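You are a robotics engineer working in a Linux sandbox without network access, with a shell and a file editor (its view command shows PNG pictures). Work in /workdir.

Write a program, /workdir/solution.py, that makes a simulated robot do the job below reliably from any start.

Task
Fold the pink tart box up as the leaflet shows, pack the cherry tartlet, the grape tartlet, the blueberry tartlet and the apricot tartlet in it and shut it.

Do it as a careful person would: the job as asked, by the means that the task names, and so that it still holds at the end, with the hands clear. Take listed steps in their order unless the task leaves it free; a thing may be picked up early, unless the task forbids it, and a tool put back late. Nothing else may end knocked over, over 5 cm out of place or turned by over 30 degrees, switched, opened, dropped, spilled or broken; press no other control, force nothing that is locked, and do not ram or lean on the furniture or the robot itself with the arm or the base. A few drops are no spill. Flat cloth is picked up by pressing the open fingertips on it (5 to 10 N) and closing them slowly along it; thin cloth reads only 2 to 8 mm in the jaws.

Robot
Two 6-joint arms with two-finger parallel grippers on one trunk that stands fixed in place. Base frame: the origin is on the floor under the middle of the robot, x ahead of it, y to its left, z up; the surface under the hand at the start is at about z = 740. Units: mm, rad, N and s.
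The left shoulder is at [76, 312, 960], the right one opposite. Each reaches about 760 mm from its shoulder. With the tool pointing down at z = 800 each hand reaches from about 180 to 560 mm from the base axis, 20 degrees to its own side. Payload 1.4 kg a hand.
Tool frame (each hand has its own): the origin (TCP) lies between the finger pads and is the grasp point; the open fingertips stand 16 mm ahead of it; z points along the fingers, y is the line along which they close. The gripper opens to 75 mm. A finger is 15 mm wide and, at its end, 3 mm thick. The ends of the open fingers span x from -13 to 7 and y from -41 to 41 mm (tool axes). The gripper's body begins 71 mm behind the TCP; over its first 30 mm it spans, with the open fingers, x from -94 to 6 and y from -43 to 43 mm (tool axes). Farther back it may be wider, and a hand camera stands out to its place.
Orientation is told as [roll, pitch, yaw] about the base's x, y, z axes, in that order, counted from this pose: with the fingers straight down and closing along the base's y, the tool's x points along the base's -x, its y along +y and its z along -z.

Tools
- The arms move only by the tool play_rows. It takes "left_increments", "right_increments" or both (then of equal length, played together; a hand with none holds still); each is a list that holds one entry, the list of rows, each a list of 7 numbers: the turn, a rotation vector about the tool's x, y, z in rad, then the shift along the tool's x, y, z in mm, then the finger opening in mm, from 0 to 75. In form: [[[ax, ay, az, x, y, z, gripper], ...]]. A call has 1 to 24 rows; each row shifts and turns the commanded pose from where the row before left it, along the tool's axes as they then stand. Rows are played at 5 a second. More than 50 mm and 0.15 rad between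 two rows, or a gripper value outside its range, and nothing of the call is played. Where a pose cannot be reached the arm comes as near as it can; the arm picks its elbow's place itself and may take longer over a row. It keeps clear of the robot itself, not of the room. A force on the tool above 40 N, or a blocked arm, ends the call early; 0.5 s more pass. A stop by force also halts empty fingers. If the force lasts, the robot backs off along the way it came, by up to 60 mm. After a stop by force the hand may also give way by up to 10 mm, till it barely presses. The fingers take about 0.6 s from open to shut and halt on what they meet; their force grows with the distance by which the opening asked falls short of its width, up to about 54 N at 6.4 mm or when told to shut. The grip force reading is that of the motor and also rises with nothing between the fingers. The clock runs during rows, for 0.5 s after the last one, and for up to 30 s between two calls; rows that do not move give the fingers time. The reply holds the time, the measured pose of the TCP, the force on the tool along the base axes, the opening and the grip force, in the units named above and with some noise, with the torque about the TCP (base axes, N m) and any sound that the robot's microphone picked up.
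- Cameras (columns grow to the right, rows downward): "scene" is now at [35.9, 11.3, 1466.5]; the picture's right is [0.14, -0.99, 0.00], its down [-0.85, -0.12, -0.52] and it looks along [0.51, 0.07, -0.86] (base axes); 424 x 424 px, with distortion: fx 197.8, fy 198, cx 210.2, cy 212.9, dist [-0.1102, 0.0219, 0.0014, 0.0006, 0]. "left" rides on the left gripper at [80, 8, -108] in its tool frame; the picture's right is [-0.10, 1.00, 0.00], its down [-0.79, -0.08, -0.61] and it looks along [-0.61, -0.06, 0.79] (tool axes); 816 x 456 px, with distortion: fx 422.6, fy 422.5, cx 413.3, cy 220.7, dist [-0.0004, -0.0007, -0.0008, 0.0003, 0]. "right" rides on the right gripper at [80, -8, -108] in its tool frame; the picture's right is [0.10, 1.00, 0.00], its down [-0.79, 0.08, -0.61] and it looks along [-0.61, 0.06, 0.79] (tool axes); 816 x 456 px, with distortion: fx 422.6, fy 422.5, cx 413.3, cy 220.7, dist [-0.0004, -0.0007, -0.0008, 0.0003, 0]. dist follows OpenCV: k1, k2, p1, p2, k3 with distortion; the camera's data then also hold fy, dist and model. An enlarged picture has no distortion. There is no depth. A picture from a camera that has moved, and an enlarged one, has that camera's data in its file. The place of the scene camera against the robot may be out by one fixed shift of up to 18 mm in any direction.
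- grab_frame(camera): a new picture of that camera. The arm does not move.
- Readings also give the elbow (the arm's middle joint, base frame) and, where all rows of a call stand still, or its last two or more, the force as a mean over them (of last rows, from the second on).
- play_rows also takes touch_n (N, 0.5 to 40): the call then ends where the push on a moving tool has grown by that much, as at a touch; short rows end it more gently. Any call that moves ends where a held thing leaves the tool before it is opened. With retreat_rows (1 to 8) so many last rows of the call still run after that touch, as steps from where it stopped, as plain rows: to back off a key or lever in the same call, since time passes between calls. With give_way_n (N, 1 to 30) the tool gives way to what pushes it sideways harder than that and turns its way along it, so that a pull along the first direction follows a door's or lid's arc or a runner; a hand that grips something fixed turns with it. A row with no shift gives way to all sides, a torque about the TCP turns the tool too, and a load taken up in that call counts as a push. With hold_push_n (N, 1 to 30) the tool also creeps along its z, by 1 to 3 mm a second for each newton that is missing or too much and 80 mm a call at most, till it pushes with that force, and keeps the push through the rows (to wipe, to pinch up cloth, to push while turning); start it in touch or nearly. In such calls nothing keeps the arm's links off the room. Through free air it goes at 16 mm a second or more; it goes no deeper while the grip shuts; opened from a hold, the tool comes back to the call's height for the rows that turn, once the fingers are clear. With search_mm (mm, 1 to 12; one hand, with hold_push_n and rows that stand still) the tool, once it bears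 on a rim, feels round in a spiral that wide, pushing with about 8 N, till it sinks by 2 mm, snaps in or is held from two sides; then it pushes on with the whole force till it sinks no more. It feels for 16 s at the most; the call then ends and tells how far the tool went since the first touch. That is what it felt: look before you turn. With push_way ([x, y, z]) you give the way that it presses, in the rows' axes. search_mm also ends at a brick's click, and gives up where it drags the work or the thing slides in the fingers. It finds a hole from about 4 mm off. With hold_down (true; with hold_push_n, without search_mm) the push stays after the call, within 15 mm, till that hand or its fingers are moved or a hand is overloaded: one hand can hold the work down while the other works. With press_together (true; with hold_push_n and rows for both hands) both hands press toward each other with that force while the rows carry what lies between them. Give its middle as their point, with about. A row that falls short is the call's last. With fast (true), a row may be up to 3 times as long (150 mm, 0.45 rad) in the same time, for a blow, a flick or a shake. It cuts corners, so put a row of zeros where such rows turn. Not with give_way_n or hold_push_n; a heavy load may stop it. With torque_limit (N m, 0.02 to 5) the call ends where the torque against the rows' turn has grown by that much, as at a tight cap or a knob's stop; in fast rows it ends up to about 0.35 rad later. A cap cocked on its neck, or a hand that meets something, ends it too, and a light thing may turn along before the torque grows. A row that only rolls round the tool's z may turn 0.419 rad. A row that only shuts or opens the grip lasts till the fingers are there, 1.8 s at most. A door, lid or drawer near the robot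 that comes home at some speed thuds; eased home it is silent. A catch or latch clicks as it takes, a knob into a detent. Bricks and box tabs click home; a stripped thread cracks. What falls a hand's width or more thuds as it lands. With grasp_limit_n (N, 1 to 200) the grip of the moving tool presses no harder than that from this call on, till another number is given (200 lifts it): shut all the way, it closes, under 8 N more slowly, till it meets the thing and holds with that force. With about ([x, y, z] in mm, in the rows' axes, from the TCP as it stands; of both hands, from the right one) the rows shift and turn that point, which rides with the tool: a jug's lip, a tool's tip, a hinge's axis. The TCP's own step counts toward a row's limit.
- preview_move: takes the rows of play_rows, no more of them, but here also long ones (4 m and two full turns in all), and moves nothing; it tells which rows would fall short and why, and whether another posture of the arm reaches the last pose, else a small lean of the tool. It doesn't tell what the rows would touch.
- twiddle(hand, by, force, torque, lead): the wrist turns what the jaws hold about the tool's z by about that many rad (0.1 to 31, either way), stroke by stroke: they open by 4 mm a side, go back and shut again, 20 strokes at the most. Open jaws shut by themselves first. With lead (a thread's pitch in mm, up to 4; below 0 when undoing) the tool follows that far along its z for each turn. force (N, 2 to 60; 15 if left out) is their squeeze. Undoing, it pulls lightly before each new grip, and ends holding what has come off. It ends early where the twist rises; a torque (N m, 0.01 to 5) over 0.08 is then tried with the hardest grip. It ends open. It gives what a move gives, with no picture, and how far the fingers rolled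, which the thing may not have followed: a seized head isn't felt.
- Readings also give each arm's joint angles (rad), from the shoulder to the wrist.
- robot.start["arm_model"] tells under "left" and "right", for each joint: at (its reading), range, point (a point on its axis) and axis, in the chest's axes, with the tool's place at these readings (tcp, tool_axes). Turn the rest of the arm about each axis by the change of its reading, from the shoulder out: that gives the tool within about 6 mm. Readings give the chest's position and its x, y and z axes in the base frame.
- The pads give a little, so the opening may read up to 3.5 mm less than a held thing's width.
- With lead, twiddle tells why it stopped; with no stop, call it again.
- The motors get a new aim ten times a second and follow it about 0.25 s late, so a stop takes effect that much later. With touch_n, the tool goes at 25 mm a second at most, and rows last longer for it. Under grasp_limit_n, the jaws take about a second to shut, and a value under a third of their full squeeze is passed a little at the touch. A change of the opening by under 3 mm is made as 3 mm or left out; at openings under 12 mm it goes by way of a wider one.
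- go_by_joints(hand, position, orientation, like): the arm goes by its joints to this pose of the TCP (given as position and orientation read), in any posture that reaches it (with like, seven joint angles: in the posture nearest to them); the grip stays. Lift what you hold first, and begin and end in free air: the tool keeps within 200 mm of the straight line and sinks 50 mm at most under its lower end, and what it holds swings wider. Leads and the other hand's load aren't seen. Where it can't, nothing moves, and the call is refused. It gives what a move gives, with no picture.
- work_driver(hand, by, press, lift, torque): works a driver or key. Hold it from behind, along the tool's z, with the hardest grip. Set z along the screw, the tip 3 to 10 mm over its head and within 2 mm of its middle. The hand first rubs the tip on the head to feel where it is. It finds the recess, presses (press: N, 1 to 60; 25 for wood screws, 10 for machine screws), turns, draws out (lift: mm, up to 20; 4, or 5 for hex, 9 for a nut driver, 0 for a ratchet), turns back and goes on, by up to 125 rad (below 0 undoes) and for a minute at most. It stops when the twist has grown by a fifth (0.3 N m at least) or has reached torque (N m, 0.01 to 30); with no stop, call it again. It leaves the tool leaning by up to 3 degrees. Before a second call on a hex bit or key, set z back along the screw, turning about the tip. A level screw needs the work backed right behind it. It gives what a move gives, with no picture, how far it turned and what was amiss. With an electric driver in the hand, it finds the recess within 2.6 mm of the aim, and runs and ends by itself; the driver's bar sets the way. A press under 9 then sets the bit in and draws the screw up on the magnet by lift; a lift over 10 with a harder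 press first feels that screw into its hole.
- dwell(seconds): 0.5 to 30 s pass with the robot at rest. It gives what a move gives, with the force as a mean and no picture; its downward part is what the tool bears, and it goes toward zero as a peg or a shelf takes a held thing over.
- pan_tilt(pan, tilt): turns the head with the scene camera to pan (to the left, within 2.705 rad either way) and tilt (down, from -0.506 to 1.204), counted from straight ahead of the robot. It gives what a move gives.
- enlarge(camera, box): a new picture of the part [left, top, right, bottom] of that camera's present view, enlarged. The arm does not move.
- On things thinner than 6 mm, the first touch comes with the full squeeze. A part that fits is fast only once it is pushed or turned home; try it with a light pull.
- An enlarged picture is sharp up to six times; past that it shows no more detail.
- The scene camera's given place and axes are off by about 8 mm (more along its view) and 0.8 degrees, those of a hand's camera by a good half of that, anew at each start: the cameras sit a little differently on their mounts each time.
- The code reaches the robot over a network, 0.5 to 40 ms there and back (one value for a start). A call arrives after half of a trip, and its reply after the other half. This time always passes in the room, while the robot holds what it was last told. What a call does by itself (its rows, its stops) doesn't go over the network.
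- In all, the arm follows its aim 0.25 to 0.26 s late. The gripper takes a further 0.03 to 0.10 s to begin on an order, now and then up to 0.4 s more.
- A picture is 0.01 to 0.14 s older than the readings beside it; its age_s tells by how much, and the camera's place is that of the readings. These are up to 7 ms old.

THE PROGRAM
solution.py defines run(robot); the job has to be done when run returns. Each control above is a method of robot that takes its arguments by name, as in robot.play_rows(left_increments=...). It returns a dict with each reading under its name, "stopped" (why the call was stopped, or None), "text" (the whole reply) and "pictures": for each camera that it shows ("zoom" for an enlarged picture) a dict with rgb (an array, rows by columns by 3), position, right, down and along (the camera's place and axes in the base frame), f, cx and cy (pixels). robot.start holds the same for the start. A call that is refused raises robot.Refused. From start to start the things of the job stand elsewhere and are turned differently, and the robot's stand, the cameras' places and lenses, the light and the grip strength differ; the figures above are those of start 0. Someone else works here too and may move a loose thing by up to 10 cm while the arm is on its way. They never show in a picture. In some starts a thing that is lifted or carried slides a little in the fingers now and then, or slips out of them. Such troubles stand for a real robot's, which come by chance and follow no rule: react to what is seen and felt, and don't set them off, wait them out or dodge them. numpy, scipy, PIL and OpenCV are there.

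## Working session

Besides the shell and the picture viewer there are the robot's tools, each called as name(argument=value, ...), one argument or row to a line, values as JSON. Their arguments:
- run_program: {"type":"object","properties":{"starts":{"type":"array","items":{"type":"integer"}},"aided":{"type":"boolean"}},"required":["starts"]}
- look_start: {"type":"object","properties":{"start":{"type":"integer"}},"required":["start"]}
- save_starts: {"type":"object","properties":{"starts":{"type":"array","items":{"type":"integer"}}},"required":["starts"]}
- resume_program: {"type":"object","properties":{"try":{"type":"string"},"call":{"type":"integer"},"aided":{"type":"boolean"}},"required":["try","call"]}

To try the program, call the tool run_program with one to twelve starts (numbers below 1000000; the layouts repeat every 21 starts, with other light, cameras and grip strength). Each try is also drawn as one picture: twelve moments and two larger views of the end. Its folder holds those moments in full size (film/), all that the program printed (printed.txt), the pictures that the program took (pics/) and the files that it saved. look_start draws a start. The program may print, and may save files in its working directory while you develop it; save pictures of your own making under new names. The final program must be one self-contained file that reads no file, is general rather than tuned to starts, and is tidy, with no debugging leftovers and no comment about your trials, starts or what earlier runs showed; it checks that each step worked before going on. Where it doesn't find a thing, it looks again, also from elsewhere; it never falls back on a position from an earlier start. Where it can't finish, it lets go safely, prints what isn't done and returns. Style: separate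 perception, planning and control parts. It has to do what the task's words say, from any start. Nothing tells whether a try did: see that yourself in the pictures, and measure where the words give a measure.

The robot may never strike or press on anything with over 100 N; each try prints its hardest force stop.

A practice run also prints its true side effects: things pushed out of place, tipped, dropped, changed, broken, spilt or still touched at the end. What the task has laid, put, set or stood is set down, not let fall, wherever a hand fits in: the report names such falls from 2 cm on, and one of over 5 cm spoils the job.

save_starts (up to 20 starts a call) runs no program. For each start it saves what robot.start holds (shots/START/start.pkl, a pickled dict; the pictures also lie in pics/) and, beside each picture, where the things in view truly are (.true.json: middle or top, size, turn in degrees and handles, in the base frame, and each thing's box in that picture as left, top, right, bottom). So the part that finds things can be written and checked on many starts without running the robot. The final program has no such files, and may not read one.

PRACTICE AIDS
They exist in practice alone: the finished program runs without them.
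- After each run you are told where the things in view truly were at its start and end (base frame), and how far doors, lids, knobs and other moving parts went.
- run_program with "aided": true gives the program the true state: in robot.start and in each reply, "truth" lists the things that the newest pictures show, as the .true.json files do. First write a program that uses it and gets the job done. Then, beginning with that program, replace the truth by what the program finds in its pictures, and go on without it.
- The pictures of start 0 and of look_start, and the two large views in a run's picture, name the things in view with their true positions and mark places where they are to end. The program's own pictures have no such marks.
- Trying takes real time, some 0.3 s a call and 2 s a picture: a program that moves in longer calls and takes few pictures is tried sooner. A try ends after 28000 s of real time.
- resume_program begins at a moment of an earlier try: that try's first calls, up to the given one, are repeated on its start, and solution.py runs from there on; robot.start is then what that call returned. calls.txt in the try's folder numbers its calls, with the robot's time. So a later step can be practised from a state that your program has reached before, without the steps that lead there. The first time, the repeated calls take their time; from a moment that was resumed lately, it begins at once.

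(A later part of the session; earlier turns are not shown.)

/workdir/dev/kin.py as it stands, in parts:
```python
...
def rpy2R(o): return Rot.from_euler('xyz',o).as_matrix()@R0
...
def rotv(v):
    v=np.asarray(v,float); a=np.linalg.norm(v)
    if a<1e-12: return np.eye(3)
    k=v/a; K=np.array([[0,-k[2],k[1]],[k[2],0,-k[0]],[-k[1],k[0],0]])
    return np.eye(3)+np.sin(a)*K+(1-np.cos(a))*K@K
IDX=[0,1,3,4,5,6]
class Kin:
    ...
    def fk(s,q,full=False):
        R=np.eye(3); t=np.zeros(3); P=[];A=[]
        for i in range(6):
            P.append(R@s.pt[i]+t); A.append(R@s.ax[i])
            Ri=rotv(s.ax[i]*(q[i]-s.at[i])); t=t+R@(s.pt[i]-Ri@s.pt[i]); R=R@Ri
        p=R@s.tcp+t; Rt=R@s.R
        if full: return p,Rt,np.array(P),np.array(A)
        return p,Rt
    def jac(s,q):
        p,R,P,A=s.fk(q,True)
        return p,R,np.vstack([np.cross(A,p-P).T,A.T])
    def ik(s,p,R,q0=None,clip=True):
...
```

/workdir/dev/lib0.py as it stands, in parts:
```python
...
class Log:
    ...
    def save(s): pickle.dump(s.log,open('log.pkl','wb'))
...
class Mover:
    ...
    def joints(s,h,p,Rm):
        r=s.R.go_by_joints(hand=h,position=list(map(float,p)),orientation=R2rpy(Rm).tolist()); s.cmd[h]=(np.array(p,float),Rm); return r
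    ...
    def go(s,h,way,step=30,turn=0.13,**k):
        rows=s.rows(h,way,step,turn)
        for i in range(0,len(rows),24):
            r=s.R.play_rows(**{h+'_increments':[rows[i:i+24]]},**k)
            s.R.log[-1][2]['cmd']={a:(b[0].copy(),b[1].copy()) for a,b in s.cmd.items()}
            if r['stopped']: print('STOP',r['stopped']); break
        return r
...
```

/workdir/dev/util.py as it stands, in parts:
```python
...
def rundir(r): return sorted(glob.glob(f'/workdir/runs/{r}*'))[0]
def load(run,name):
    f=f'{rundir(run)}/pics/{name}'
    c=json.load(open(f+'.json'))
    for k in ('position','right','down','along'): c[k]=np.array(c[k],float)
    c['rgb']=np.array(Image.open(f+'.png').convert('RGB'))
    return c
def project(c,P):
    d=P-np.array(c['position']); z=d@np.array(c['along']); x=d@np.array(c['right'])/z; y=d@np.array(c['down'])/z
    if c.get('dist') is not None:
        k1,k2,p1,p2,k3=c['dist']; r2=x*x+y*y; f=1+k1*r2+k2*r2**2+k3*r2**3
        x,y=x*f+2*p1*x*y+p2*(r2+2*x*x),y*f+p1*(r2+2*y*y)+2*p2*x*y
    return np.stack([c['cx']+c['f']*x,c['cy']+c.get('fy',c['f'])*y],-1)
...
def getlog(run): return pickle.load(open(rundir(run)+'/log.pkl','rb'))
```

```bash
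cd /workdir/dev; cat > flat.py <<'EOF'
from util import *
from kin import *
from scipy.ndimage import map_coordinates
from scipy.optimize import least_squares
HALF=[(0,189.8),(27.5,189.8),(29,192.7),(60.5,192.7),(62,189.8),(75.8,189.8),(78.3,142.5),(78.3,136.8),(82.9,136.8),(82.9,92),(81.5,86),(81.5,84),(84.6,84),(84.6,143.6),(118,143.6),(128.4,123.6),(128.4,84),(130.3,84),(130.3,-84),(128.7,-84),(128.7,-119.5),(119,-139.4),(85,-139.4),(85,-84),(81.7,-84),(81.7,-136),(77.7,-136),(77.7,-142),(85,-144),(93,-150.5),(101,-159),(109,-171),(118.3,-186.5),(118.3,-276.3),(77.7,-291.5),(77.7,-299),(72,-299),(61,-340),(0,-340)]
OUT=np.array(HALF[1:-1]+[(-x,y) for x,y in HALF[1:-1]][::-1],float)
SLOT=[np.array([(26.3,78),(63.2,78),(63.2,82.7),(26.3,82.7)]),np.array([(-63.2,78),(-26.3,78),(-26.3,82.7),(-63.2,82.7)])]
def samples(step=4):
    P=[];N=[];I=[];T=[];k=0
    for poly in [OUT]+SLOT:
        for a,b in zip(poly,np.roll(poly,-1,0)):
            L=np.linalg.norm(b-a); t=(b-a)/L; n=np.array([-t[1],t[0]]); k+=1
            if L<4.5: continue
            m=max(1,int((L-3)/step))
            for s in (np.arange(m)+.5)/m*(L-3)+1.5: P.append(a+t*s);N.append(n);I.append(k-1)
    P,N=np.array(P),np.array(N)
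    return np.c_[P,np.full(len(P),3.)],np.c_[N,np.zeros(len(N))],np.array(I)
SP,SN,SI=samples()
def moved(c,x,piv):
    R=rotv(x[3:]); d=dict(c)
    d['position']=piv+R@(c['position']-piv)+x[:3]
    for k in ('right','down','along'): d[k]=R@c[k]
    return d
def feat(rgb):
    f=rgb.astype(np.float32)
    return f[...,2]-0.45*f[...,1]
def fitcam(c,B,ranges=(45,30,20,10,5,3,3),dbg=None,sig=(8,0.06)):
    F=cv2.GaussianBlur(feat(c['rgb']),(0,0),0.8); V=c['rgb'].max(2)
    dark=cv2.morphologyEx((V<70).astype(np.uint8),cv2.MORPH_OPEN,np.ones((7,7),np.uint8)); dark=cv2.dilate(dark,np.ones((7,7),np.uint8))
    P=SP+B; x=np.zeros(6); piv=c['position']+c['along']*150; h,w=F.shape
    for rg in ranges:
        cc=moved(c,x,piv); u=project(cc,P); n=project(cc,P+SN*0.5)-u
        tt=project(cc,P+np.c_[SN[:,1],-SN[:,0],SN[:,2]]*0.5)-u; tt/=np.linalg.norm(tt,axis=1)[:,None]
        n=n-tt*(n*tt).sum(1)[:,None]; n/=np.linalg.norm(n,axis=1)[:,None]
        ok=(u[:,0]>4)&(u[:,0]<w-5)&(u[:,1]>4)&(u[:,1]<h-5)&((P-cc['position'])@cc['along']>30)
        s=np.arange(-rg-1.5,rg+1.6,0.5); U=u[ok,None]+n[ok,None]*s[:,None]
        pr=sum(map_coordinates(F,[U[...,1]+k*tt[ok,1,None],U[...,0]+k*tt[ok,0,None]],order=1,mode='nearest') for k in (-2,0,2))/3
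        dk=map_coordinates(dark,[U[...,1],U[...,0]],order=0,cval=1)
        g=(pr[:,:-4]-pr[:,4:])*(1-dk[:,2:-2]); k=np.clip(g.argmax(1),1,g.shape[1]-2); i=np.arange(len(k))
        a,b,d=g[i,k-1],g[i,k],g[i,k+1]; off=s[2:-2][k]+0.5*np.clip(0.5*(a-d)/np.minimum(a-2*b+d,-1e-6),-1,1)
        good=b>7; idx=np.where(ok)[0][good]; tgt=u[idx]+n[idx]*off[good,None]; nn=n[idx]
        fun=lambda x: np.r_[((project(moved(c,x,piv),P[idx])-tgt)*nn).sum(1),x[:3]/sig[0]*.3,x[3:]/sig[1]*.3]
        r=least_squares(fun,x,loss='cauchy',f_scale=max(0.5,rg/6),x_scale=[1,1,1,.01,.01,.01]); x=r.x
    res=r.fun[:-6]; cc=moved(c,x,piv)
    if dbg is not None:
        im=c['rgb'].copy()
        for p in project(cc,P)[ok]: cv2.circle(im,tuple(np.round(p).astype(int)),1,(0,0,255),-1)
        for p in tgt: cv2.circle(im,tuple(np.round(p).astype(int)),1,(0,255,0),-1)
        dbg.append(im)
    inl=np.abs(res)<1.5
    J=r.jac; cov=np.linalg.inv(J.T@J)
    return cc,dict(idx=idx,res=res,inl=inl,cov=cov,tgt=tgt,n=nn,nvis=ok.sum(),x=x)
if __name__=='__main__':
    out={}
    for st,B in ((6,[409.8,-91.7,740]),(9,[460,-91.4,740]),(0,[360,-191.4,740])):
        run=f'007_start{st}'; L=getlog(run); B=np.array(B); dbg=[]
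        fs=sorted(glob.glob(rundir(run)+'/pics/*.png'))[3:]
        gi=[i for i,l in enumerate(L) if l[0]=='grab_frame']; out[st]=[]
        for f,i in zip(fs,gi):
            nm=f.split('/')[-1][:-4]; h=nm.split('_')[1]; c=load(run,nm)
            if st==0 and i>140: continue
            cc,info=fitcam(c,B,dbg=dbg)
            dR=np.stack([cc[k] for k in ('right','down','along')],1)@np.stack([c[k] for k in ('right','down','along')],1).T
            if st==6: print(nm,info['inl'].sum(),len(info['res']),'%.2f'%np.std(info['res'][info['inl']]),np.round(cc['position']-c['position'],1),np.round(np.degrees(Rot.from_matrix(dR).as_rotvec()),1))
            c.pop('rgb');cc.pop('rgb')
            out[st].append((h,i,c,cc,info,L[i-1][2]))
        if st==6: Image.fromarray(np.vstack([np.hstack(dbg[k:k+2]) for k in (0,6,28)])).save('../tmp/a.png')
    pickle.dump(out,open('../tmp/cal.pkl','wb'))
EOF
time python3 flat.py
```

```text
005_right 161 162 0.30 [ 0.6 -3.5  9.5] [ 2.2  0.9 -3.5]
008_right 167 168 0.35 [ 2.  -5.6 10.9] [ 2.4  1.2 -3.9]
010_right 146 152 0.28 [ 2.4 -6.7 12.4] [ 1.4  1.9 -3.1]
015_right 141 152 0.41 [ 2.4 -0.  12.5] [ 2.1  0.5 -3.1]
018_right 133 147 0.40 [ 3.7 -0.8 12.2] [ 1.9  0.1 -3.5]
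020_right 278 283 0.35 [ 4.1 -3.9 10.9] [ 1.   1.3 -4.2]
025_right 149 154 0.35 [-0.3 -2.9 11.6] [ 2.4  1.2 -3.5]
028_right 151 157 0.38 [ 0.6 -3.8 11.3] [ 2.2  1.2 -3.8]
031_right 93 99 0.26 [-2.6 -3.2 11. ] [ 2.6  1.1 -2.2]
036_right 99 110 0.30 [-1.1 -9.   4.1] [ 1.4  0.6 -4.2]
039_right 101 111 0.30 [-0.8 -6.   3.2] [ 1.5  0.5 -3.9]
042_right 176 176 0.21 [ 1.8 -9.7 10.3] [ 1.5  2.6 -2.7]
046_right 238 246 0.46 [-2.8 -8.6  6.3] [ 1.9  2.7 -2.9]
050_right 253 259 0.47 [-2.8 -8.7  6.3] [ 1.7  2.6 -2.2]
052_right 278 286 0.39 [ 1.1 -3.5 10.9] [ 1.3  1.2 -3.5]
057_right 130 132 0.24 [ 1.6 -8.3 11.2] [ 1.6  2.2 -2.5]
060_right 128 131 0.19 [ 2.7 -7.6 11.5] [ 1.5  2.1 -2.9]
062_right 141 153 0.24 [ 1.6 -1.5 13.8] [ 2.7  0.1 -3.4]
067_right 231 232 0.35 [ 2.1 -8.7  8.5] [ 1.   2.1 -3.8]
070_right 229 230 0.36 [ 2.  -6.9  9. ] [ 1.1  1.8 -3.2]
073_right 226 233 0.39 [  0.3 -10.6   2.8] [ 1.8  2.3 -2.9]
078_right 174 183 0.36 [-2.  -1.7 11.7] [ 2.1  1.1 -2.7]
081_right 169 178 0.37 [-2.4 -1.4 11.5] [ 2.3  1.1 -2.8]
083_right 112 116 0.42 [-1.3 -0.6  8.1] [ 2.   0.5 -4. ]
090_left 196 198 0.29 [ 0.5  0.5 -5.1] [-0.6 -1.8  0.8]
093_left 195 202 0.28 [-0.7 -1.7 -4.6] [-0.7 -1.8  0.4]
096_left 252 256 0.26 [-6.2 -4.4 -5.2] [-1.4 -1.3  0.7]
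101_left 225 230 0.30 [-2.1  1.2 -6.8] [-0.6 -1.8  0.2]
104_left 241 246 0.28 [ 0.4  2.7 -6.7] [-0.5 -1.8  0.7]
107_left 293 293 0.31 [-7.  -3.3  0.3] [-1.2 -1.1  0.5]
111_left 193 197 0.24 [-5.2 -5.9 -2. ] [-1.5 -1.7  0.3]
114_left 157 160 0.25 [-4.6 -4.6 -2.1] [-1.5 -1.6  0.5]
117_left 129 137 0.22 [-10.1  -4.   -5.4] [-1.6 -1.9  0.8]
121_left 136 136 0.18 [-9.8 -7.1 -5.9] [-1.4 -2.2  0.4]
124_left 121 122 0.18 [-9.3 -6.2 -6.2] [-1.6 -1.9  0.5]
127_left 203 206 0.37 [-6.4 -3.5 -3.7] [-1.3 -1.1  0.4]
131_left 146 152 0.21 [-12.8  -1.8  -1.2] [-1.2 -1.2  0.1]
135_left 169 172 0.23 [-13.1  -2.1  -1.4] [-1.3 -1.1 -0. ]
137_left 235 239 0.25 [-12.   -1.   -0.9] [-1.3 -1.1  0.2]
141_left 160 167 0.26 [-11.9  -0.2  -1.4] [-1.2 -1.3  0.3]
144_left 162 166 0.33 [-13.   -2.7  -1.2] [-1.3 -1.1 -0.2]
147_left 232 232 0.23 [-11.3  -3.4   1. ] [-1.2 -1.2 -0.2]
151_left 297 298 0.22 [ 0.4 -1.1 -5.1] [-0.4 -2.2  0.4]
155_left 326 328 0.23 [ 0.6 -0.1 -6.3] [-0.3 -1.9  0.8]
157_left 207 209 0.25 [-10.8  -0.2   2.6] [-0.9 -1.   0.4]
162_left 216 218 0.29 [-1.  -1.4 -3.3] [-0.9 -1.7  0.3]
166_left 208 210 0.26 [ 1.4  0.2 -4.3] [-0.6 -1.5  0.8]
168_left 331 331 0.34 [-1.3 -3.5 -3.9] [-1.2 -1.7  0.5]
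real	0m13.834s
user	0m13.579s
sys	0m0.283s
```

View /workdir/tmp/a.png

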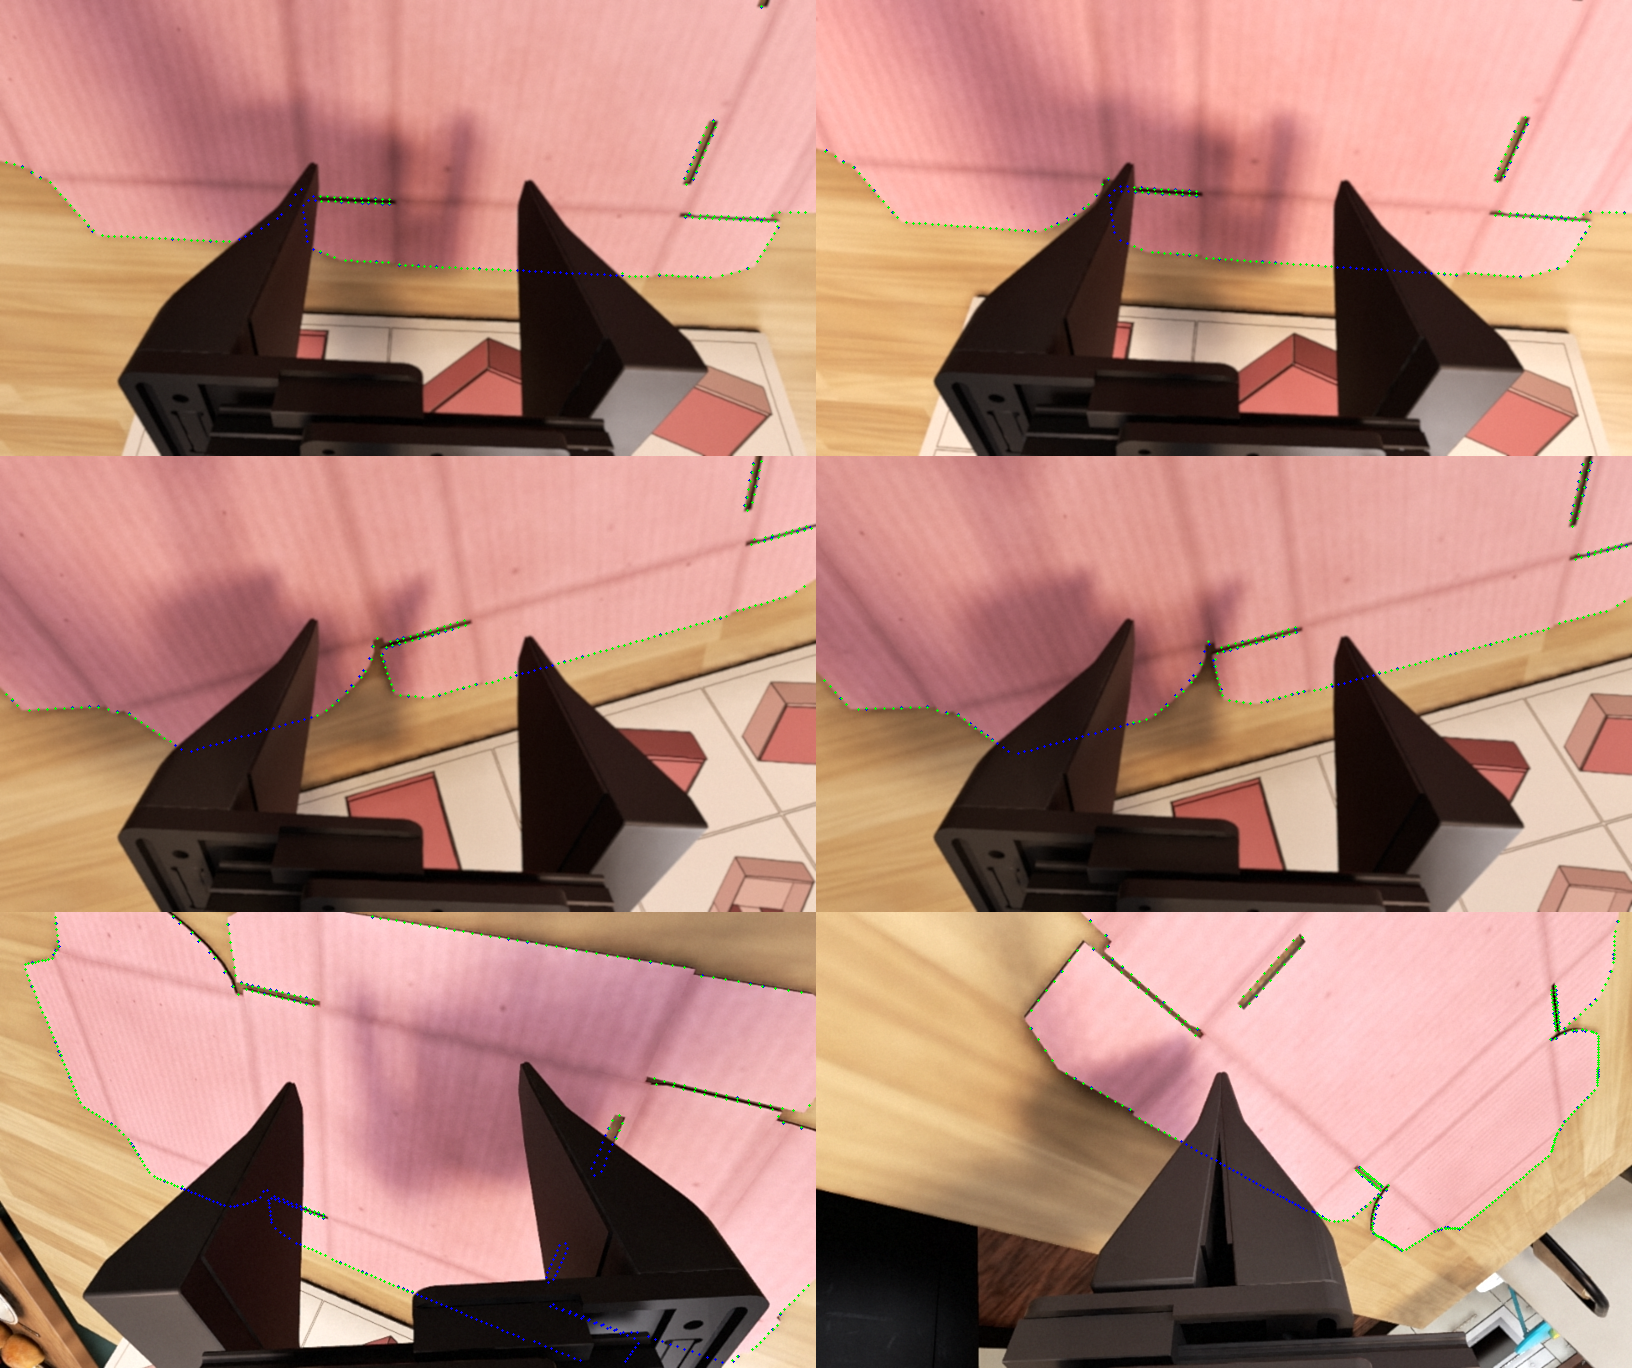

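```bash
cd /workdir/dev; cat > an2.py <<'EOF'
from flat import *
cal=pickle.load(open('../tmp/cal.pkl','rb'))
def camR(c): return np.stack([c[k] for k in ('right','down','along')],1)
def grav(K,q):
    p,R,P,A=K.fk(q,True)
    # lumped masses: upper arm, forearm, wrist, gripper
    ms=[(1,1.2,(P[1]+P[2])/2),(2,1.0,(P[2]+P[3])/2),(3,0.4,(P[3]+P[4])/2),(4,0.4,P[5]),(5,0.7,p+R@[-40,0,-90])]
    t=np.zeros(6)
    for j in range(6):
        for l,m,c in ms:
            if l>=j: t[j]+=A[j]@np.cross((c-P[j])/1000,[0,0,-9.81*m])
    return t
for st,B in ((6,[409.8,-91.7,740]),(9,[460,-91.4,740]),(0,[360,-191.4,740])):
  d=pickle.load(open(f'/workdir/shots/{st}/start.pkl','rb')); L=getlog(f'007_start{st}')
  for h in ('right','left'):
    K=Kin(d,h); D=[]
    for hh,i,c,cc,info,e in cal[st]:
        if hh!=h or info['inl'].sum()<0.85*len(info['res']) or info['inl'].sum()<80: continue
        q=np.array(e[h+'_joint angles'])[IDX]; p=np.array(e[h+'_position']); R=rpy2R(e[h+'_orientation'])
        # last direction of each joint
        sg=np.zeros(6); qc,er=K.ik(*e['cmd'][h],q); sg=np.clip((qc-q)/[.004,.02,.012,.012,.015,.015],-1,1) if np.abs(qc-q).max()<0.06 else sg
        D.append((q,p,R,c,cc,info,grav(K,q),sg))
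    def model(x,dd,use):
        q,p,R,c,cc,info,g,sg=dd
        dq=x[:6]+x[12:18]*g*use[0]+x[18:24]*sg*use[1]+x[24:30]*np.sign(g)*use[2]+x[36:42]*(q-[0,.8,1.2,.8,1.57,0])*use[4]
        p0,Ra=K.fk(q); p1,Rb=K.fk(q+dq); dR=Rb@Ra.T
        cp=p1+dR@(c['position']-p0)+Rb@x[6:9]; cR=Rb@rotv(x[9:12])@Rb.T@dR@camR(c)
        if use[3]:
            Rw=rotv(x[33:36]); cp=K.pt[0]+Rw@(cp-K.pt[0])+x[30:33]; cR=Rw@cR
        piv=cc['position']+cc['along']*150
        return np.r_[cp+cR[:,2]*150-piv,Rot.from_matrix(cR@camR(cc).T).as_rotvec()]
    prior=np.r_[[.05]*6,[4]*3,[.01]*3,[.02]*6,[.01]*6,[.01]*6,[5]*3,[.01]*3,[.02]*6]
    for use in ((0,0,0,0,0),(1,0,0,0,0),(1,1,0,0,0),(1,0,1,0,0),(1,0,0,1,0),(1,0,0,0,1),(1,1,1,1,1)):
        W=[np.linalg.cholesky(np.linalg.inv(dd[5]['cov']*0.5+np.diag([.3]*3+[.002]*3)**2)).T for dd in D]
        f=lambda x: np.r_[np.concatenate([w@model(x,dd,use) for w,dd in zip(W,D)]),x/prior]
        r=least_squares(f,np.zeros(42),x_scale=prior); x=r.x
        E=np.array([model(x,dd,use) for dd in D])
        print(st,h,len(D),use,'cost %.0f'%r.cost,np.round(E[:,:3].std(0),1),np.round(np.degrees(E[:,3:].std(0)),2))
        if use in((1,1,1,1,1),(1,0,0,0,0)): print('    off',np.round(x[:6]*1e3),'cam',np.round(x[6:9],1),np.round(x[9:12]*1e3),'comp',np.round(x[12:18]*1e3,1),*(('dir',np.round(x[18:24]*1e3,1),'gs',np.round(x[24:30]*1e3,1),'base',np.round(x[30:33],1),np.round(x[33:36]*1e3),'scale',np.round(x[36:]*1e3)) if use[1] else ()))
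EOF
time python3 an2.py
```

```text
6 right 24 (0, 0, 0, 0, 0) cost 696 [1.  1.8 1.2] [0.22 0.32 0.27]
6 right 24 (1, 0, 0, 0, 0) cost 442 [0.9 1.6 0.7] [0.2  0.2  0.26]
    off [-23.  19. -26.   4. -34.  33.] cam [ 4.2 -3.4 -9. ] [-9.  3.  4.] comp [ 0.  -1.3  4.9 15.1 15.7  8.3]
6 right 24 (1, 1, 0, 0, 0) cost 249 [0.7 1.3 0.6] [0.14 0.2  0.13]
6 right 24 (1, 0, 1, 0, 0) cost 409 [0.8 1.6 0.6] [0.24 0.21 0.25]
6 right 24 (1, 0, 0, 1, 0) cost 233 [0.7 1.1 0.5] [0.18 0.17 0.24]
6 right 24 (1, 0, 0, 0, 1) cost 336 [0.8 1.2 0.6] [0.19 0.19 0.32]
6 right 24 (1, 1, 1, 1, 1) cost 64 [0.4 0.7 0.3] [0.09 0.15 0.08]
    off [-12.  -6.  -3.   7. -41.  39.] cam [ 3.9 -4.  -8.1] [-11.   1.   4.] comp [-0.   1.3  1.6  9.9 11.1  1.6] dir [-3.5 -1.4 -0.2 -1.4 -2.4 -4.3] gs [-0.  -0.3 -0.1  1.7  1.6 -0.8] base [ 3.9 -2.1 -0.7] [ -5. -10.  -0.] scale [-5. -5.  2.  5.  4.  1.]
6 left 24 (0, 0, 0, 0, 0) cost 1002 [1.3 1.5 1.4] [0.27 0.26 0.25]
6 left 24 (1, 0, 0, 0, 0) cost 967 [1.2 1.4 1.4] [0.32 0.29 0.25]
    off [  9. -12.  32. -46.   6.  17.] cam [-4.3  2.7 -1.7] [-0. -7.  4.] comp [ 0.   0.5 -0.1 -3.4  2.1 -4.1]
6 left 24 (1, 1, 0, 0, 0) cost 868 [1.1 1.2 1.3] [0.31 0.29 0.21]
6 left 24 (1, 0, 1, 0, 0) cost 958 [1.2 1.4 1.4] [0.3  0.29 0.25]
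6 left 24 (1, 0, 0, 1, 0) cost 320 [1.  1.  0.5] [0.1  0.18 0.21]
6 left 24 (1, 0, 0, 0, 1) cost 732 [1.1 1.1 1.4] [0.24 0.28 0.27]
6 left 24 (1, 1, 1, 1, 1) cost 187 [0.8 0.8 0.3] [0.1  0.17 0.16]
    off [  2.   0.  21. -41.  -7.  11.] cam [-4.5  1.6 -1.3] [-0. -1. -3.] comp [-0.   2.3 -3.   4.  -3.3 -2.5] dir [-3.7 -0.7  0.2 -0.3 -2.5 -1.3] gs [-0.   0.   0.9  1.2  3.   0.7] base [-5.9  1.8 -2.7] [ -7. -30.  -0.] scale [ -0. -13.  -5.  -6. -10.   1.]
9 right 24 (0, 0, 0, 0, 0) cost 416 [0.9 1.1 0.9] [0.33 0.26 0.21]
9 right 24 (1, 0, 0, 0, 0) cost 326 [0.9 1.1 0.8] [0.32 0.18 0.21]
    off [ -6.  -9.   2.  -9. -21. -31.] cam [-0.3  0.4  2.4] [ 6. -2.  2.] comp [-0.   0.6  1.7 14.  12.1 16.4]
9 right 24 (1, 1, 0, 0, 0) cost 187 [0.6 0.9 0.7] [0.28 0.13 0.12]
9 right 24 (1, 0, 1, 0, 0) cost 317 [0.8 1.1 0.8] [0.31 0.18 0.2 ]
9 right 24 (1, 0, 0, 1, 0) cost 277 [0.9 1.1 0.6] [0.3  0.19 0.2 ]
9 right 24 (1, 0, 0, 0, 1) cost 310 [0.8 1.1 0.9] [0.31 0.19 0.18]
9 right 24 (1, 1, 1, 1, 1) cost 114 [0.5 0.8 0.4] [0.27 0.14 0.1 ]
    off [ -8.   6.  13.  -8. -23. -29.] cam [-0.6 -0.5  0.8] [ 3. -2. -1.] comp [-0.  -1.2  0.8  7.1  5.4 -0.5] dir [-3.  -2.5 -2.  -2.2 -2.4 -2.2] gs [ 0.   0.2  0.5  0.6 -0.4  0.8] base [ 0.5  1.4 -2.7] [-5. -5. -0.] scale [-2.  9. -7. -4. -4.  0.]
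9 left 24 (0, 0, 0, 0, 0) cost 1247 [2.9 2.1 1.5] [0.59 1.62 0.26]
9 left 24 (1, 0, 0, 0, 0) cost 1176 [2.9 2.1 1.4] [0.61 1.64 0.25]
    off [-6. 20. 23.  6. 25.  1.] cam [-8.7 -2.  -2.3] [ 0. -3.  3.] comp [ 0.  -0.5 -5.6 10.1  0.9 -9.9]
9 left 24 (1, 1, 0, 0, 0) cost 1001 [3.  1.7 1.5] [0.6  1.64 0.21]
9 left 24 (1, 0, 1, 0, 0) cost 1152 [2.9 2.  1.4] [0.63 1.64 0.24]
9 left 24 (1, 0, 0, 1, 0) cost 904 [2.7 1.7 1.1] [0.57 1.64 0.22]
9 left 24 (1, 0, 0, 0, 1) cost 993 [2.7 1.8 1.4] [0.59 1.63 0.26]
9 left 24 (1, 1, 1, 1, 1) cost 721 [2.7 1.4 1.1] [0.54 1.67 0.15]
    off [12. 12. 31.  6. 15.  9.] cam [-9.  -1.4 -4.9] [ 4. -5.  0.] comp [-0.   0.  -4.6  8.6 -8.2 -5.3] dir [-2.9 -0.4  0.3 -1.3 -3.  -1.9] gs [ 0.   0.5  1.2  1.3  0.4 -0.5] base [ 5.5  1.1 -5.1] [  2. -19.  -0.] scale [-10.   1.  -2.   3.  -6.   0.]
0 right 23 (0, 0, 0, 0, 0) cost 4538 [2.9 5.6 1.5] [0.25 0.27 0.16]
0 right 23 (1, 0, 0, 0, 0) cost 3864 [2.1 5.6 0.9] [0.33 0.35 0.16]
    off [  5.  49. -80.  98.  31. -16.] cam [-1.1 -7.   9.6] [  3.  -5. -30.] comp [  0.   -2.3   2.   22.7 -17.7 -12.9]
0 right 23 (1, 1, 0, 0, 0) cost 3232 [2.2 4.9 0.8] [0.37 0.37 0.24]
0 right 23 (1, 0, 1, 0, 0) cost 3717 [2.  5.6 0.8] [0.31 0.38 0.18]
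0 right 23 (1, 0, 0, 1, 0) cost 212 [0.6 1.  0.6] [0.14 0.19 0.15]
0 right 23 (1, 0, 0, 0, 1) cost 1066 [1.  2.  0.6] [0.24 0.39 0.84]
0 right 23 (1, 1, 1, 1, 1) cost 69 [0.4 0.6 0.3] [0.1  0.13 0.11]
    off [  9.  -1.  15.  70.  30. -43.] cam [-0.2 -1.5  2. ] [ 2. -9. -1.] comp [ 0.   0.3 -1.2 11.5 11.1  3.1] dir [-3.1 -1.7  0.  -1.2 -1.8 -2.4] gs [ 0.  -0.   0.6  2.   0.9  0.3] base [19.7  2.2 -3.8] [ 1. -9.  0.] scale [-2.  1. -4.  3.  1.  0.]
0 left 22 (0, 0, 0, 0, 0) cost 3452 [2.5 3.3 2.8] [0.67 0.46 0.39]
0 left 22 (1, 0, 0, 0, 0) cost 3289 [2.3 3.2 2.7] [0.72 0.46 0.38]
    off [ 21.   9. -16. -52.  28.  -1.] cam [ 5.9  2.  -4. ] [ -4. -11.   8.] comp [ -0.    0.1   7.9  -7.1 -14.1  39.2]
0 left 22 (1, 1, 0, 0, 0) cost 3082 [2.  3.2 2.7] [0.7  0.45 0.35]
0 left 22 (1, 0, 1, 0, 0) cost 3249 [2.3 3.1 2.7] [0.73 0.43 0.4 ]
0 left 22 (1, 0, 0, 1, 0) cost 2881 [2.3 3.1 2.7] [0.58 0.38 0.28]
0 left 22 (1, 0, 0, 0, 1) cost 3100 [1.9 3.1 2.9] [0.72 0.41 0.43]
0 left 22 (1, 1, 1, 1, 1) cost 2329 [1.7 2.6 2.8] [0.58 0.39 0.26]
    off [ 33.  45. -63. -47.   3.  -2.] cam [ 2.6  1.3 -0.8] [-6. -0.  5.] comp [   0.     1.1    9.9  -42.2 -137.1    9. ] dir [-3.8 -2.6 -2.6 -2.4 -2.9 -0.9] gs [-0.   1.8 -2.5  5.1  0.7 -2.1] base [-7.2  6.8  9.4] [  2. -29.  -1.] scale [-21.  -5.   3. -29. -92.  -1.]
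real	1m36.577s
user	1m57.498s
sys	0m0.132s
```

```bash
cd /workdir/dev; python3 - <<'EOF'
from util import *
for st in (0,6,9):
  L=getlog(f'007_start{st}'); last=None
  for i,(n,k,e,_) in enumerate(L):
    b=[(t['centre'],t['yaw']) for t in e.get('truth') or [] if t['name']=='pink tart box']
    if b and b!=last: print(st,i,n,b,e.get('left_position'),e.get('right_position')); last=b
cal=pickle.load(open('../tmp/cal.pkl','rb'))
from kin import *
for st,h in ((0,'right'),(0,'left'),(9,'left')):
  for hh,i,c,cc,info,e in cal[st][::2]:
    if hh!=h: continue
    dR=np.stack([cc[k] for k in ('right','down','along')],1)@np.stack([c[k] for k in ('right','down','along')],1).T
    print(st,h,i,info['inl'].sum(),len(info['res']),np.round(cc['position']-c['position'],1),np.round(np.degrees(Rot.from_matrix(dR).as_rotvec()),1))
EOF
```

```text
0 0 go_by_joints [([360.0, -191.0, 742.0], 180.0)] [249.5, 333.1, 952.0] [313.9, -110.1, 951.3]
0 132 play_rows [([359.0, -193.0, 742.0], -180.0)] [288.2, -141.9, 787.3] [230.6, -429.0, 949.3]
0 134 play_rows [([360.0, -195.0, 742.0], -180.0)] [274.6, -183.9, 858.8] [230.5, -429.0, 949.3]
0 138 play_rows [([358.0, -199.0, 742.0], -179.0)] [336.5, -173.8, 804.5] [230.5, -429.0, 949.3]
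0 140 play_rows [([357.0, -200.0, 742.0], -179.0)] [337.8, -174.3, 805.2] [230.5, -429.0, 949.3]
0 143 play_rows [([354.0, -195.0, 742.0], -178.0)] [296.3, -115.4, 759.3] [230.4, -429.0, 949.3]
0 145 play_rows [([353.0, -194.0, 742.0], -178.0)] [294.9, -118.1, 761.3] [230.4, -429.0, 949.3]
0 146 play_rows [([352.0, -194.0, 742.0], -178.0)] [293.8, -113.5, 758.5] [230.4, -429.0, 949.3]
0 147 play_rows [([352.0, -193.0, 742.0], -178.0)] [86.0, 16.6, 936.6] [230.4, -428.9, 949.3]
6 0 go_by_joints [([410.0, -92.0, 742.0], -180.0)] [244.8, 329.7, 952.0] [268.7, 1.9, 951.8]
9 0 go_by_joints [([460.0, -91.0, 742.0], 180.0)] [248.4, 329.0, 952.1] [268.2, -38.4, 951.1]
0 right 3 173 174 [15.1 -1.1  1.9] [-2.6  2.8  2.7]
0 right 8 188 189 [ 11.6 -11.6   1.8] [-3.9  1.6  3.1]
0 right 15 136 140 [ 7.2 -7.7  1.3] [-3.3  3.   3. ]
0 right 21 129 129 [ 11.3 -10.5   2.9] [-3.7  2.   3. ]
0 right 26 107 120 [ 4.3  4.7 -2.4] [-1.1  3.6  3.1]
0 right 33 158 159 [ 8.3 -8.3 -0.4] [-3.6  2.5  2.1]
0 right 39 113 121 [  4.3   6.4 -12.4] [-1.1  4.9  1.8]
0 right 44 189 200 [13.1  1.5 -1.7] [-1.6  3.9  2.3]
0 right 51 251 255 [13.6  1.6  0. ] [-1.9  3.3  2.9]
0 right 57 204 207 [  3.5  -6.9 -12.5] [-4.5  3.3  1.9]
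0 right 62 145 155 [ 5.5  5.4 -5.9] [-1.4  3.6  2. ]
0 right 69 261 266 [13.1 -1.6  1.6] [-1.5  3.4  2.9]
0 left 76 301 308 [-2.3 -0.5 -4.4] [-0.5 -2.5 -0.8]
0 left 81 193 197 [-2.5 -3.8 -4.1] [-1.  -2.7 -1.3]
0 left 88 279 281 [ -9.4  -1.2 -10.8] [-1.1 -3.3 -1.4]
0 left 94 231 235 [-13.4  -2.3  -9.5] [-0.7 -2.2 -1.6]
0 left 99 314 314 [-4.8 -4.3  1.7] [-0.2 -2.5 -0.8]
0 left 106 193 195 [-6.9 -1.1 -9.8] [-0.7 -2.6 -1.2]
0 left 112 364 365 [-6.2  0.8 -9.5] [-0.2 -3.2 -0.7]
0 left 117 324 327 [-1.4 -2.  -2.5] [-0.4 -2.3 -0.9]
0 left 124 265 270 [-10.8  -1.5 -12. ] [-0.6 -2.9 -1.1]
0 left 130 271 275 [ -8.3  -2.6 -11.2] [-0.9 -3.3 -1.3]
0 left 135 209 210 [ -6.1   1.6 -10.8] [-1.4 -3.6 -1.1]
9 left 76 207 208 [ 4.7 -4.2 -0.1] [ 1.8 -0.7  0.5]
9 left 81 230 240 [ 0.3 -5.2  1.5] [1.6 0.  0.3]
9 left 88 172 200 [-3.8 -2.8 -2.5] [ 1.9 -0.8  0.4]
9 left 94 97 110 [ 41.6 -17.4   9.4] [4.5 7.5 0.3]
9 left 99 203 209 [ 8.2  3.5 -1.8] [ 1.8 -0.   0.1]
9 left 106 189 199 [-4.5 -6.1 -3.5] [ 1.5 -0.   0.1]
9 left 112 277 282 [11.5 -0.4 -5.2] [ 1.8 -0.8  0.5]
9 left 117 197 200 [ 3.6 -7.   0. ] [ 1.8 -0.2  0.6]
9 left 124 166 189 [11.2  6.8 -3.4] [ 1.9 -0.4  0.6]
9 left 130 137 149 [-3.  -3.3 -1. ] [ 1.8 -0.4  0.6]
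9 left 135 247 266 [-3.7 -6.1  2.5] [ 1.7 -0.1  0.5]
9 left 142 143 144 [ 6.6 -4.9 -2. ] [ 1.9 -1.   0.3]
```

```bash
cd /workdir; cat > dev/e.py <<'EOF'
def exp(R,M):
    out=[]
    Ks={h:Kin(R.start,h) for h in ('left','right')}
    for pose in range(2):
        q0={}
        for h,sg in (('left',1),('right',-1)):
            p=np.array([[300,sg*200,860.],[500,sg*150,860.]][pose]); Rm=rpy2R([0,[-0.15,-0.5][pose],0])
            if pose==0: M.joints(h,p,Rm)
            else: M.go(h,[(p,Rm)])
            q0[h]=Ks[h].ik(p,Rm,[0.3,0.8,1.2,0.8,1.57,0])[0]
        for j in range(7):
            q={h:q0[h].copy() for h in q0}
            for s in [1]*5+[-1]*10+[1]*5:
                rows={}
                for h in q:
                    if j<6: q[h][j]+=s*0.012
                    else: q[h]+=s*0.012*np.array([1,1,1,-1,1,1])
                    rows[h+'_increments']=[M.rows(h,[Ks[h].fk(q[h])])]
                r=R.play_rows(**rows)
                for h in q: out.append((pose,h,j,s,q[h].copy(),np.array(r[h+'_joint angles'])[IDX],r[h+'_contact_force'],r[h+'_wrist_torque']))
    pickle.dump(out,open('fr.pkl','wb'))
EOF
cat dev/kin.py dev/lib0.py dev/e.py > solution.py
```

```text
(no output)
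```

run_program(
  starts=[9],
)

```text
start 9: the program ran to its end; ended at 212 s after 284 calls; force stops 0; side effects: none; picture: runs/008_start9/film.png
truly, at the start (base frame, mm): pink tart box middle [460.0, -91.0, 742.0], turned 180.0 degrees; cherry tartlet middle [421.0, 183.0, 762.0], turned 53.0 degrees; pink tart box inside top [460.0, -93.0, 743.0], turned 180.0 degrees; grape tartlet middle [473.0, 251.0, 762.0], turned 76.0 degrees; blueberry tartlet middle [342.0, 244.0, 762.0], turned 99.0 degrees; apricot tartlet middle [394.0, 312.0, 762.0], turned 122.0 degrees; pastry board middle [407.0, 248.0, 746.0], turned 53.0 degrees; pink tart box right side middle [354.0, -91.0, 742.0], turned to -0.0 degrees (shut 90.0, open 0.0); pink tart box right front ear middle [354.0, 21.0, 741.0], turned to 0.0 degrees (shut 90.0, open 0.0); pink tart box right back ear middle [354.0, -202.0, 742.0], turned to -0.0 degrees (shut 90.0, open 0.0); pink tart box inner wall middle [460.0, 75.0, 741.0], turned to -0.0 degrees (shut 90.0, open 0.0); pink tart box front wall middle [460.0, 20.0, 741.0], turned to 0.0 degrees (shut 90.0, open 0.0); pink tart box wall top middle [460.0, 48.0, 741.0], turned to -0.0 degrees (shut 90.0, open 0.0); pink tart box back wall middle [460.0, -203.0, 742.0], turned to -0.0 degrees (shut 90.0, open 0.0); pink tart box right lid wing middle [364.0, -312.0, 741.0], turned to 0.0 degrees (shut 90.0, open 0.0); pink tart box left front ear middle [566.0, 21.0, 741.0], turned to 0.0 degrees (shut 90.0, open 0.0)
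truly, at the end (base frame, mm): pink tart box middle [460.0, -91.0, 742.0], turned 180.0 degrees; cherry tartlet middle [421.0, 183.0, 762.0], turned 53.0 degrees; pink tart box inside top [460.0, -93.0, 743.0], turned 180.0 degrees; grape tartlet middle [473.0, 251.0, 762.0], turned 76.0 degrees; blueberry tartlet middle [342.0, 244.0, 762.0], turned 99.0 degrees; apricot tartlet middle [394.0, 312.0, 762.0], turned 122.0 degrees; pink tart box back wall middle [460.0, -203.0, 742.0], turned to -0.0 degrees (shut 90.0, open 0.0); pink tart box left back ear middle [566.0, -202.0, 742.0], turned to -0.0 degrees (shut 90.0, open 0.0); pink tart box inner wall middle [460.0, 75.0, 741.0], turned to -0.0 degrees (shut 90.0, open 0.0); pink tart box left side middle [566.0, -92.0, 742.0], turned to -0.0 degrees (shut 90.0, open 0.0); pink tart box wall top middle [460.0, 48.0, 741.0], turned to -0.0 degrees (shut 90.0, open 0.0); pastry board middle [407.0, 248.0, 746.0], turned 53.0 degrees; pink tart box front wall middle [460.0, 20.0, 741.0], turned to 0.0 degrees (shut 90.0, open 0.0); pink tart box left front ear middle [566.0, 21.0, 741.0], turned to 0.0 degrees (shut 90.0, open 0.0); pink tart box right back ear middle [354.0, -202.0, 742.0], turned to -0.0 degrees (shut 90.0, open 0.0); pink tart box right side middle [354.0, -91.0, 742.0], turned to -0.0 degrees (shut 90.0, open 0.0)
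truly, parts that move: pink tart box right side turns from 90 (shut) to 0 (open) degrees: -0 at the start, -0 to -0 on the way, -0 at the end; pink tart box right front ear turns from 90 (shut) to 0 (open) degrees: 0 at the start, 0 to 0 on the way, 0 at the end; pink tart box right back ear turns from 90 (shut) to 0 (open) degrees: -0 at the start, -0 to -0 on the way, -0 at the end; pink tart box inner wall turns from 90 (shut) to 0 (open) degrees: -0 at the start, -0 to -0 on the way, -0 at the end; pink tart box front wall turns from 90 (shut) to 0 (open) degrees: 0 at the start, 0 to 0 on the way, 0 at the end; pink tart box wall top turns from 90 (shut) to 0 (open) degrees: -0 at the start, -0 to -0 on the way, -0 at the end; pink tart box back wall turns from 90 (shut) to 0 (open) degrees: -0 at the start, -0 to -0 on the way, -0 at the end; pink tart box right lid wing turns from 90 (shut) to 0 (open) degrees: 0 at the start, 0 to 0 on the way, 0 at the end
```

```bash
cd /workdir/dev; python3 - <<'EOF'
from util import *
from kin import *
out=pickle.load(open(rundir('008')+'/fr.pkl','rb'))
for pose in (0,1):
  for h in ('left','right'):
    for j in range(6):
        print(pose,h[0],j,' '.join('%3d'%round(1000*(o[4]-o[5])[j]) for o in out if o[:3]==(pose,h,j)))
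for j in range(6): print('all',j,' '.join('%3d'%round(1000*(o[4]-o[5])[j]) for o in out if o[:3]==(1,'right',6)))
d=pickle.load(open('/workdir/shots/9/start.pkl','rb'))
for h in ('left','right'):
    K=Kin(d,h); E=[];T=[]
    for o in out:
        if o[1]!=h: continue
        _,_,J=K.jac(o[5]); J[:3]/=1000
        E.append(o[4]-o[5]); T.append(J.T@np.r_[o[6],o[7]])
    E,T=np.array(E),np.array(T)
    C=np.linalg.lstsq(np.c_[E,np.ones(len(E))],T,rcond=None)[0]; print(np.round(C.T,1), (T-np.c_[E,np.ones(len(E))]@C).std(0))
EOF
```

```text
0 l 0   4   2   7  -2   5  -5 -12  -7  -5  -6 -11  -4  -2  -4  -3   7  10  10   8   6
0 l 1  -1  10  11  13  12   0 -12 -20 -22 -25 -26 -18 -21 -19 -24 -12   0  12  14  17
0 l 2  14   7   8   8  10  -2 -14 -21 -18 -19 -17 -19 -17 -18 -14  -2   8   8   7   7
0 l 3   9  12  12   5   5  -9 -11 -12  -7  -8 -10 -10 -11  -7  -4  10  13  15  16  14
0 l 4  14  17  15  15  13   3  -8 -13 -16 -10 -14 -17 -13 -16  -9   4  11  11   9  14
0 l 5  10  12  15  10   8  -4 -13 -19 -14 -24 -17 -19 -18 -15 -21  -6   3   6  11  14
0 r 0   7  13   5   7   7  -2  -7  -5  -1   1  -8  -1  -6  -7   0   5   5   5  13   6
0 r 1  -2  10  16  14  18   4  -8 -17 -20 -21 -23 -23 -23 -24 -20  -7   4  16  21  15
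0 r 2   7  10  19   8   6  -6 -18 -18 -18 -12 -17 -13 -15 -18 -14  -2  10  13   6  11
0 r 3  10  11  13   7   9  -5 -12 -13 -15 -11 -16 -11 -10 -19 -12   0  11   7  10   6
0 r 4  16  19  19  11  15   3  -8 -13 -14 -16 -15 -17 -17 -18 -18  -1   9  16  14  12
0 r 5   7   7   8  10  11  -2 -13 -12 -10  -9  -8 -10 -10 -11 -13  -1  10  11   9   7
1 l 0   9   7   9   8   6  -2  -5  -2  -5  -5  -3  -6  -4  -6  -5   5  10   8   9   7
1 l 1  24  24  22  22  22  10  -1 -13 -25 -35 -35 -31 -31 -27 -27 -15  -5   7  19  23
1 l 2   5   6  11   3   8  -4 -16 -13 -13 -18 -10 -19 -10 -15  -8   4  16  21  14  21
1 l 3   9  16  10  10  19   5  -9 -16 -21 -15 -17 -13 -18 -18 -23  -7   5  10  15  18
1 l 4  12  13  13  13  15   1  -9 -18 -14 -11  -9 -19 -15 -11  -9   1  11  11   7   5
1 l 5   6  11  15   9  11  -1 -12 -15 -16 -13 -16 -17 -19 -19 -20  -7   4   9  10  12
1 r 0   5   4   3   5   3  -4  -5  -3  -3  -7  -6  -6  -6  -6  -5   1   3   3   2   2
1 r 1  22  26  22  25  25  10  -2 -13 -25 -28 -31 -28 -29 -31 -36 -18  -6   4  16  24
1 r 2   5  12   4   1   2 -10 -20 -27 -20 -25 -21 -24 -20 -20 -20  -8   4   2   5   5
1 r 3   6   9  17  14  13   1 -11 -17 -12 -12 -22 -22 -20 -20 -16  -2  10  22  22  11
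1 r 4  15  15  15  16  16  -1 -11 -18 -14 -19 -12 -17 -15 -10 -16  -4   6  14  14  12
1 r 5   5  11   8  11   9  -5 -13 -10 -15  -9 -14 -10 -10 -13 -13   0   5   7  10  10
all 0   5   4   2   3   5  -2  -9  -7  -7  -7  -6  -4  -4  -7  -4   3   6   8   6   6
all 1  19  22  17  24  22  10  -2 -14 -25 -30 -35 -28 -31 -27 -27 -13  -3   9  19  23
all 2  14   6  11   6   8  -4 -16  -9 -14 -18 -17 -28 -24 -31 -27 -13  -1  11  19  12
all 3 -10 -11  -9  -7  -9   1  12   8   9  15  16  23  23  24  20   7  -5 -16 -17 -17
all 4  15  17  13  10  16   1 -11 -16 -16 -14 -16 -17 -15 -15 -11   1  11  18  18  14
all 5   6   8   9   4   5  -5 -15 -13 -15  -9 -12 -12  -8 -12  -8   6   9  11  14  10
[[-25.5  -2.8  -0.2   0.4   2.7   1.2  -0.1]
 [  0.5 -12.  -36.   -2.4   2.3  -2.9  -0. ]
 [  4.   20.2 -63.2  -5.1  -0.3  -3.8   0. ]
 [  6.5  22.9 -35.   -4.9  -0.4  -2.2   0. ]
 [ 12.7   1.6   0.5  -0.5  -4.8   1.6   0. ]
 [ -3.3  -2.1   1.4   1.1   1.2  -3.5  -0. ]] [0.202 0.271 0.441 0.272 0.093 0.038]
[[-16.1  -3.8   0.3   3.9  -0.1   3.3  -0. ]
 [ -7.8 -11.7 -36.5  -4.6   1.   -2.2  -0. ]
 [-21.8  19.6 -63.  -15.9   0.6  -9.1  -0. ]
 [-10.9  22.4 -34.3 -11.9   1.2  -5.4   0. ]
 [ 10.3   2.2  -0.   -1.5  -3.8   0.7   0. ]
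 [ -1.4  -2.4   2.3   1.4   0.4  -3.6  -0. ]] [0.213 0.253 0.472 0.295 0.096 0.038]
```

```bash
cd /workdir/dev; python3 - <<'EOF'
from util import *
from kin import *
ims=[]
for st,h in ((0,'right'),(1,'right'),(2,'right'),(3,'left'),(4,'left'),(5,'left')):
    d=pickle.load(open(f'/workdir/shots/{st}/start.pkl','rb')); c=d['pictures'][h]
    p=np.array(d[h+'_position']); R=rpy2R(d[h+'_orientation'])
    print(h,np.round(R.T@(c['position']-p),2),np.round(R.T@c['right'],4),np.round(R.T@c['along'],4),c['f'],c['cx'],c['cy'])
    s=7; Z,Y=np.meshgrid(np.arange(30,-50,-1/s),np.arange(-70,70,1/s),indexing='ij')
    u=project(c,np.stack([0*Y+6.5,Y,Z],-1)@R.T+p).astype(np.float32)
    im=cv2.remap(c['rgb'],u[...,0],u[...,1],cv2.INTER_CUBIC); im=(255*(im/255.)**0.6).astype(np.uint8)
    for y in (-37.5,37.5): cv2.line(im,(int((y+70)*s),0),(int((y+70)*s),999),(0,255,0))
    for z in (16,0,-20,-40): cv2.line(im,(0,int((30-z)*s)),(999,int((30-z)*s)),(0,255,0))
    ims.append(im)
Image.fromarray(np.hstack([np.vstack(ims[:3]),np.vstack(ims[3:])])).resize((1470,1260)).save('../tmp/a.png')
EOF
```

```text
right [  80.06   -6.65 -107.73] [0.096 0.995 0.   ] [-0.61   0.059  0.79 ] 422.6 413.3 220.7
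right [  78.6    -8.32 -108.01] [ 0.098  0.995 -0.001] [-0.608  0.06   0.792] 422.6 413.3 220.7
right [  78.43   -7.57 -108.12] [0.098 0.995 0.002] [-0.609  0.058  0.791] 422.6 413.3 220.7
left [  79.46    6.81 -108.35] [-0.097  0.995 -0.001] [-0.609 -0.058  0.791] 422.6 413.3 220.7
left [  80.78    6.72 -108.29] [-0.096  0.995  0.001] [-0.612 -0.059  0.789] 422.6 413.3 220.7
left [  80.03    8.93 -108.23] [-0.099  0.995  0.002] [-0.61  -0.062  0.79 ] 422.6 413.3 220.7
```

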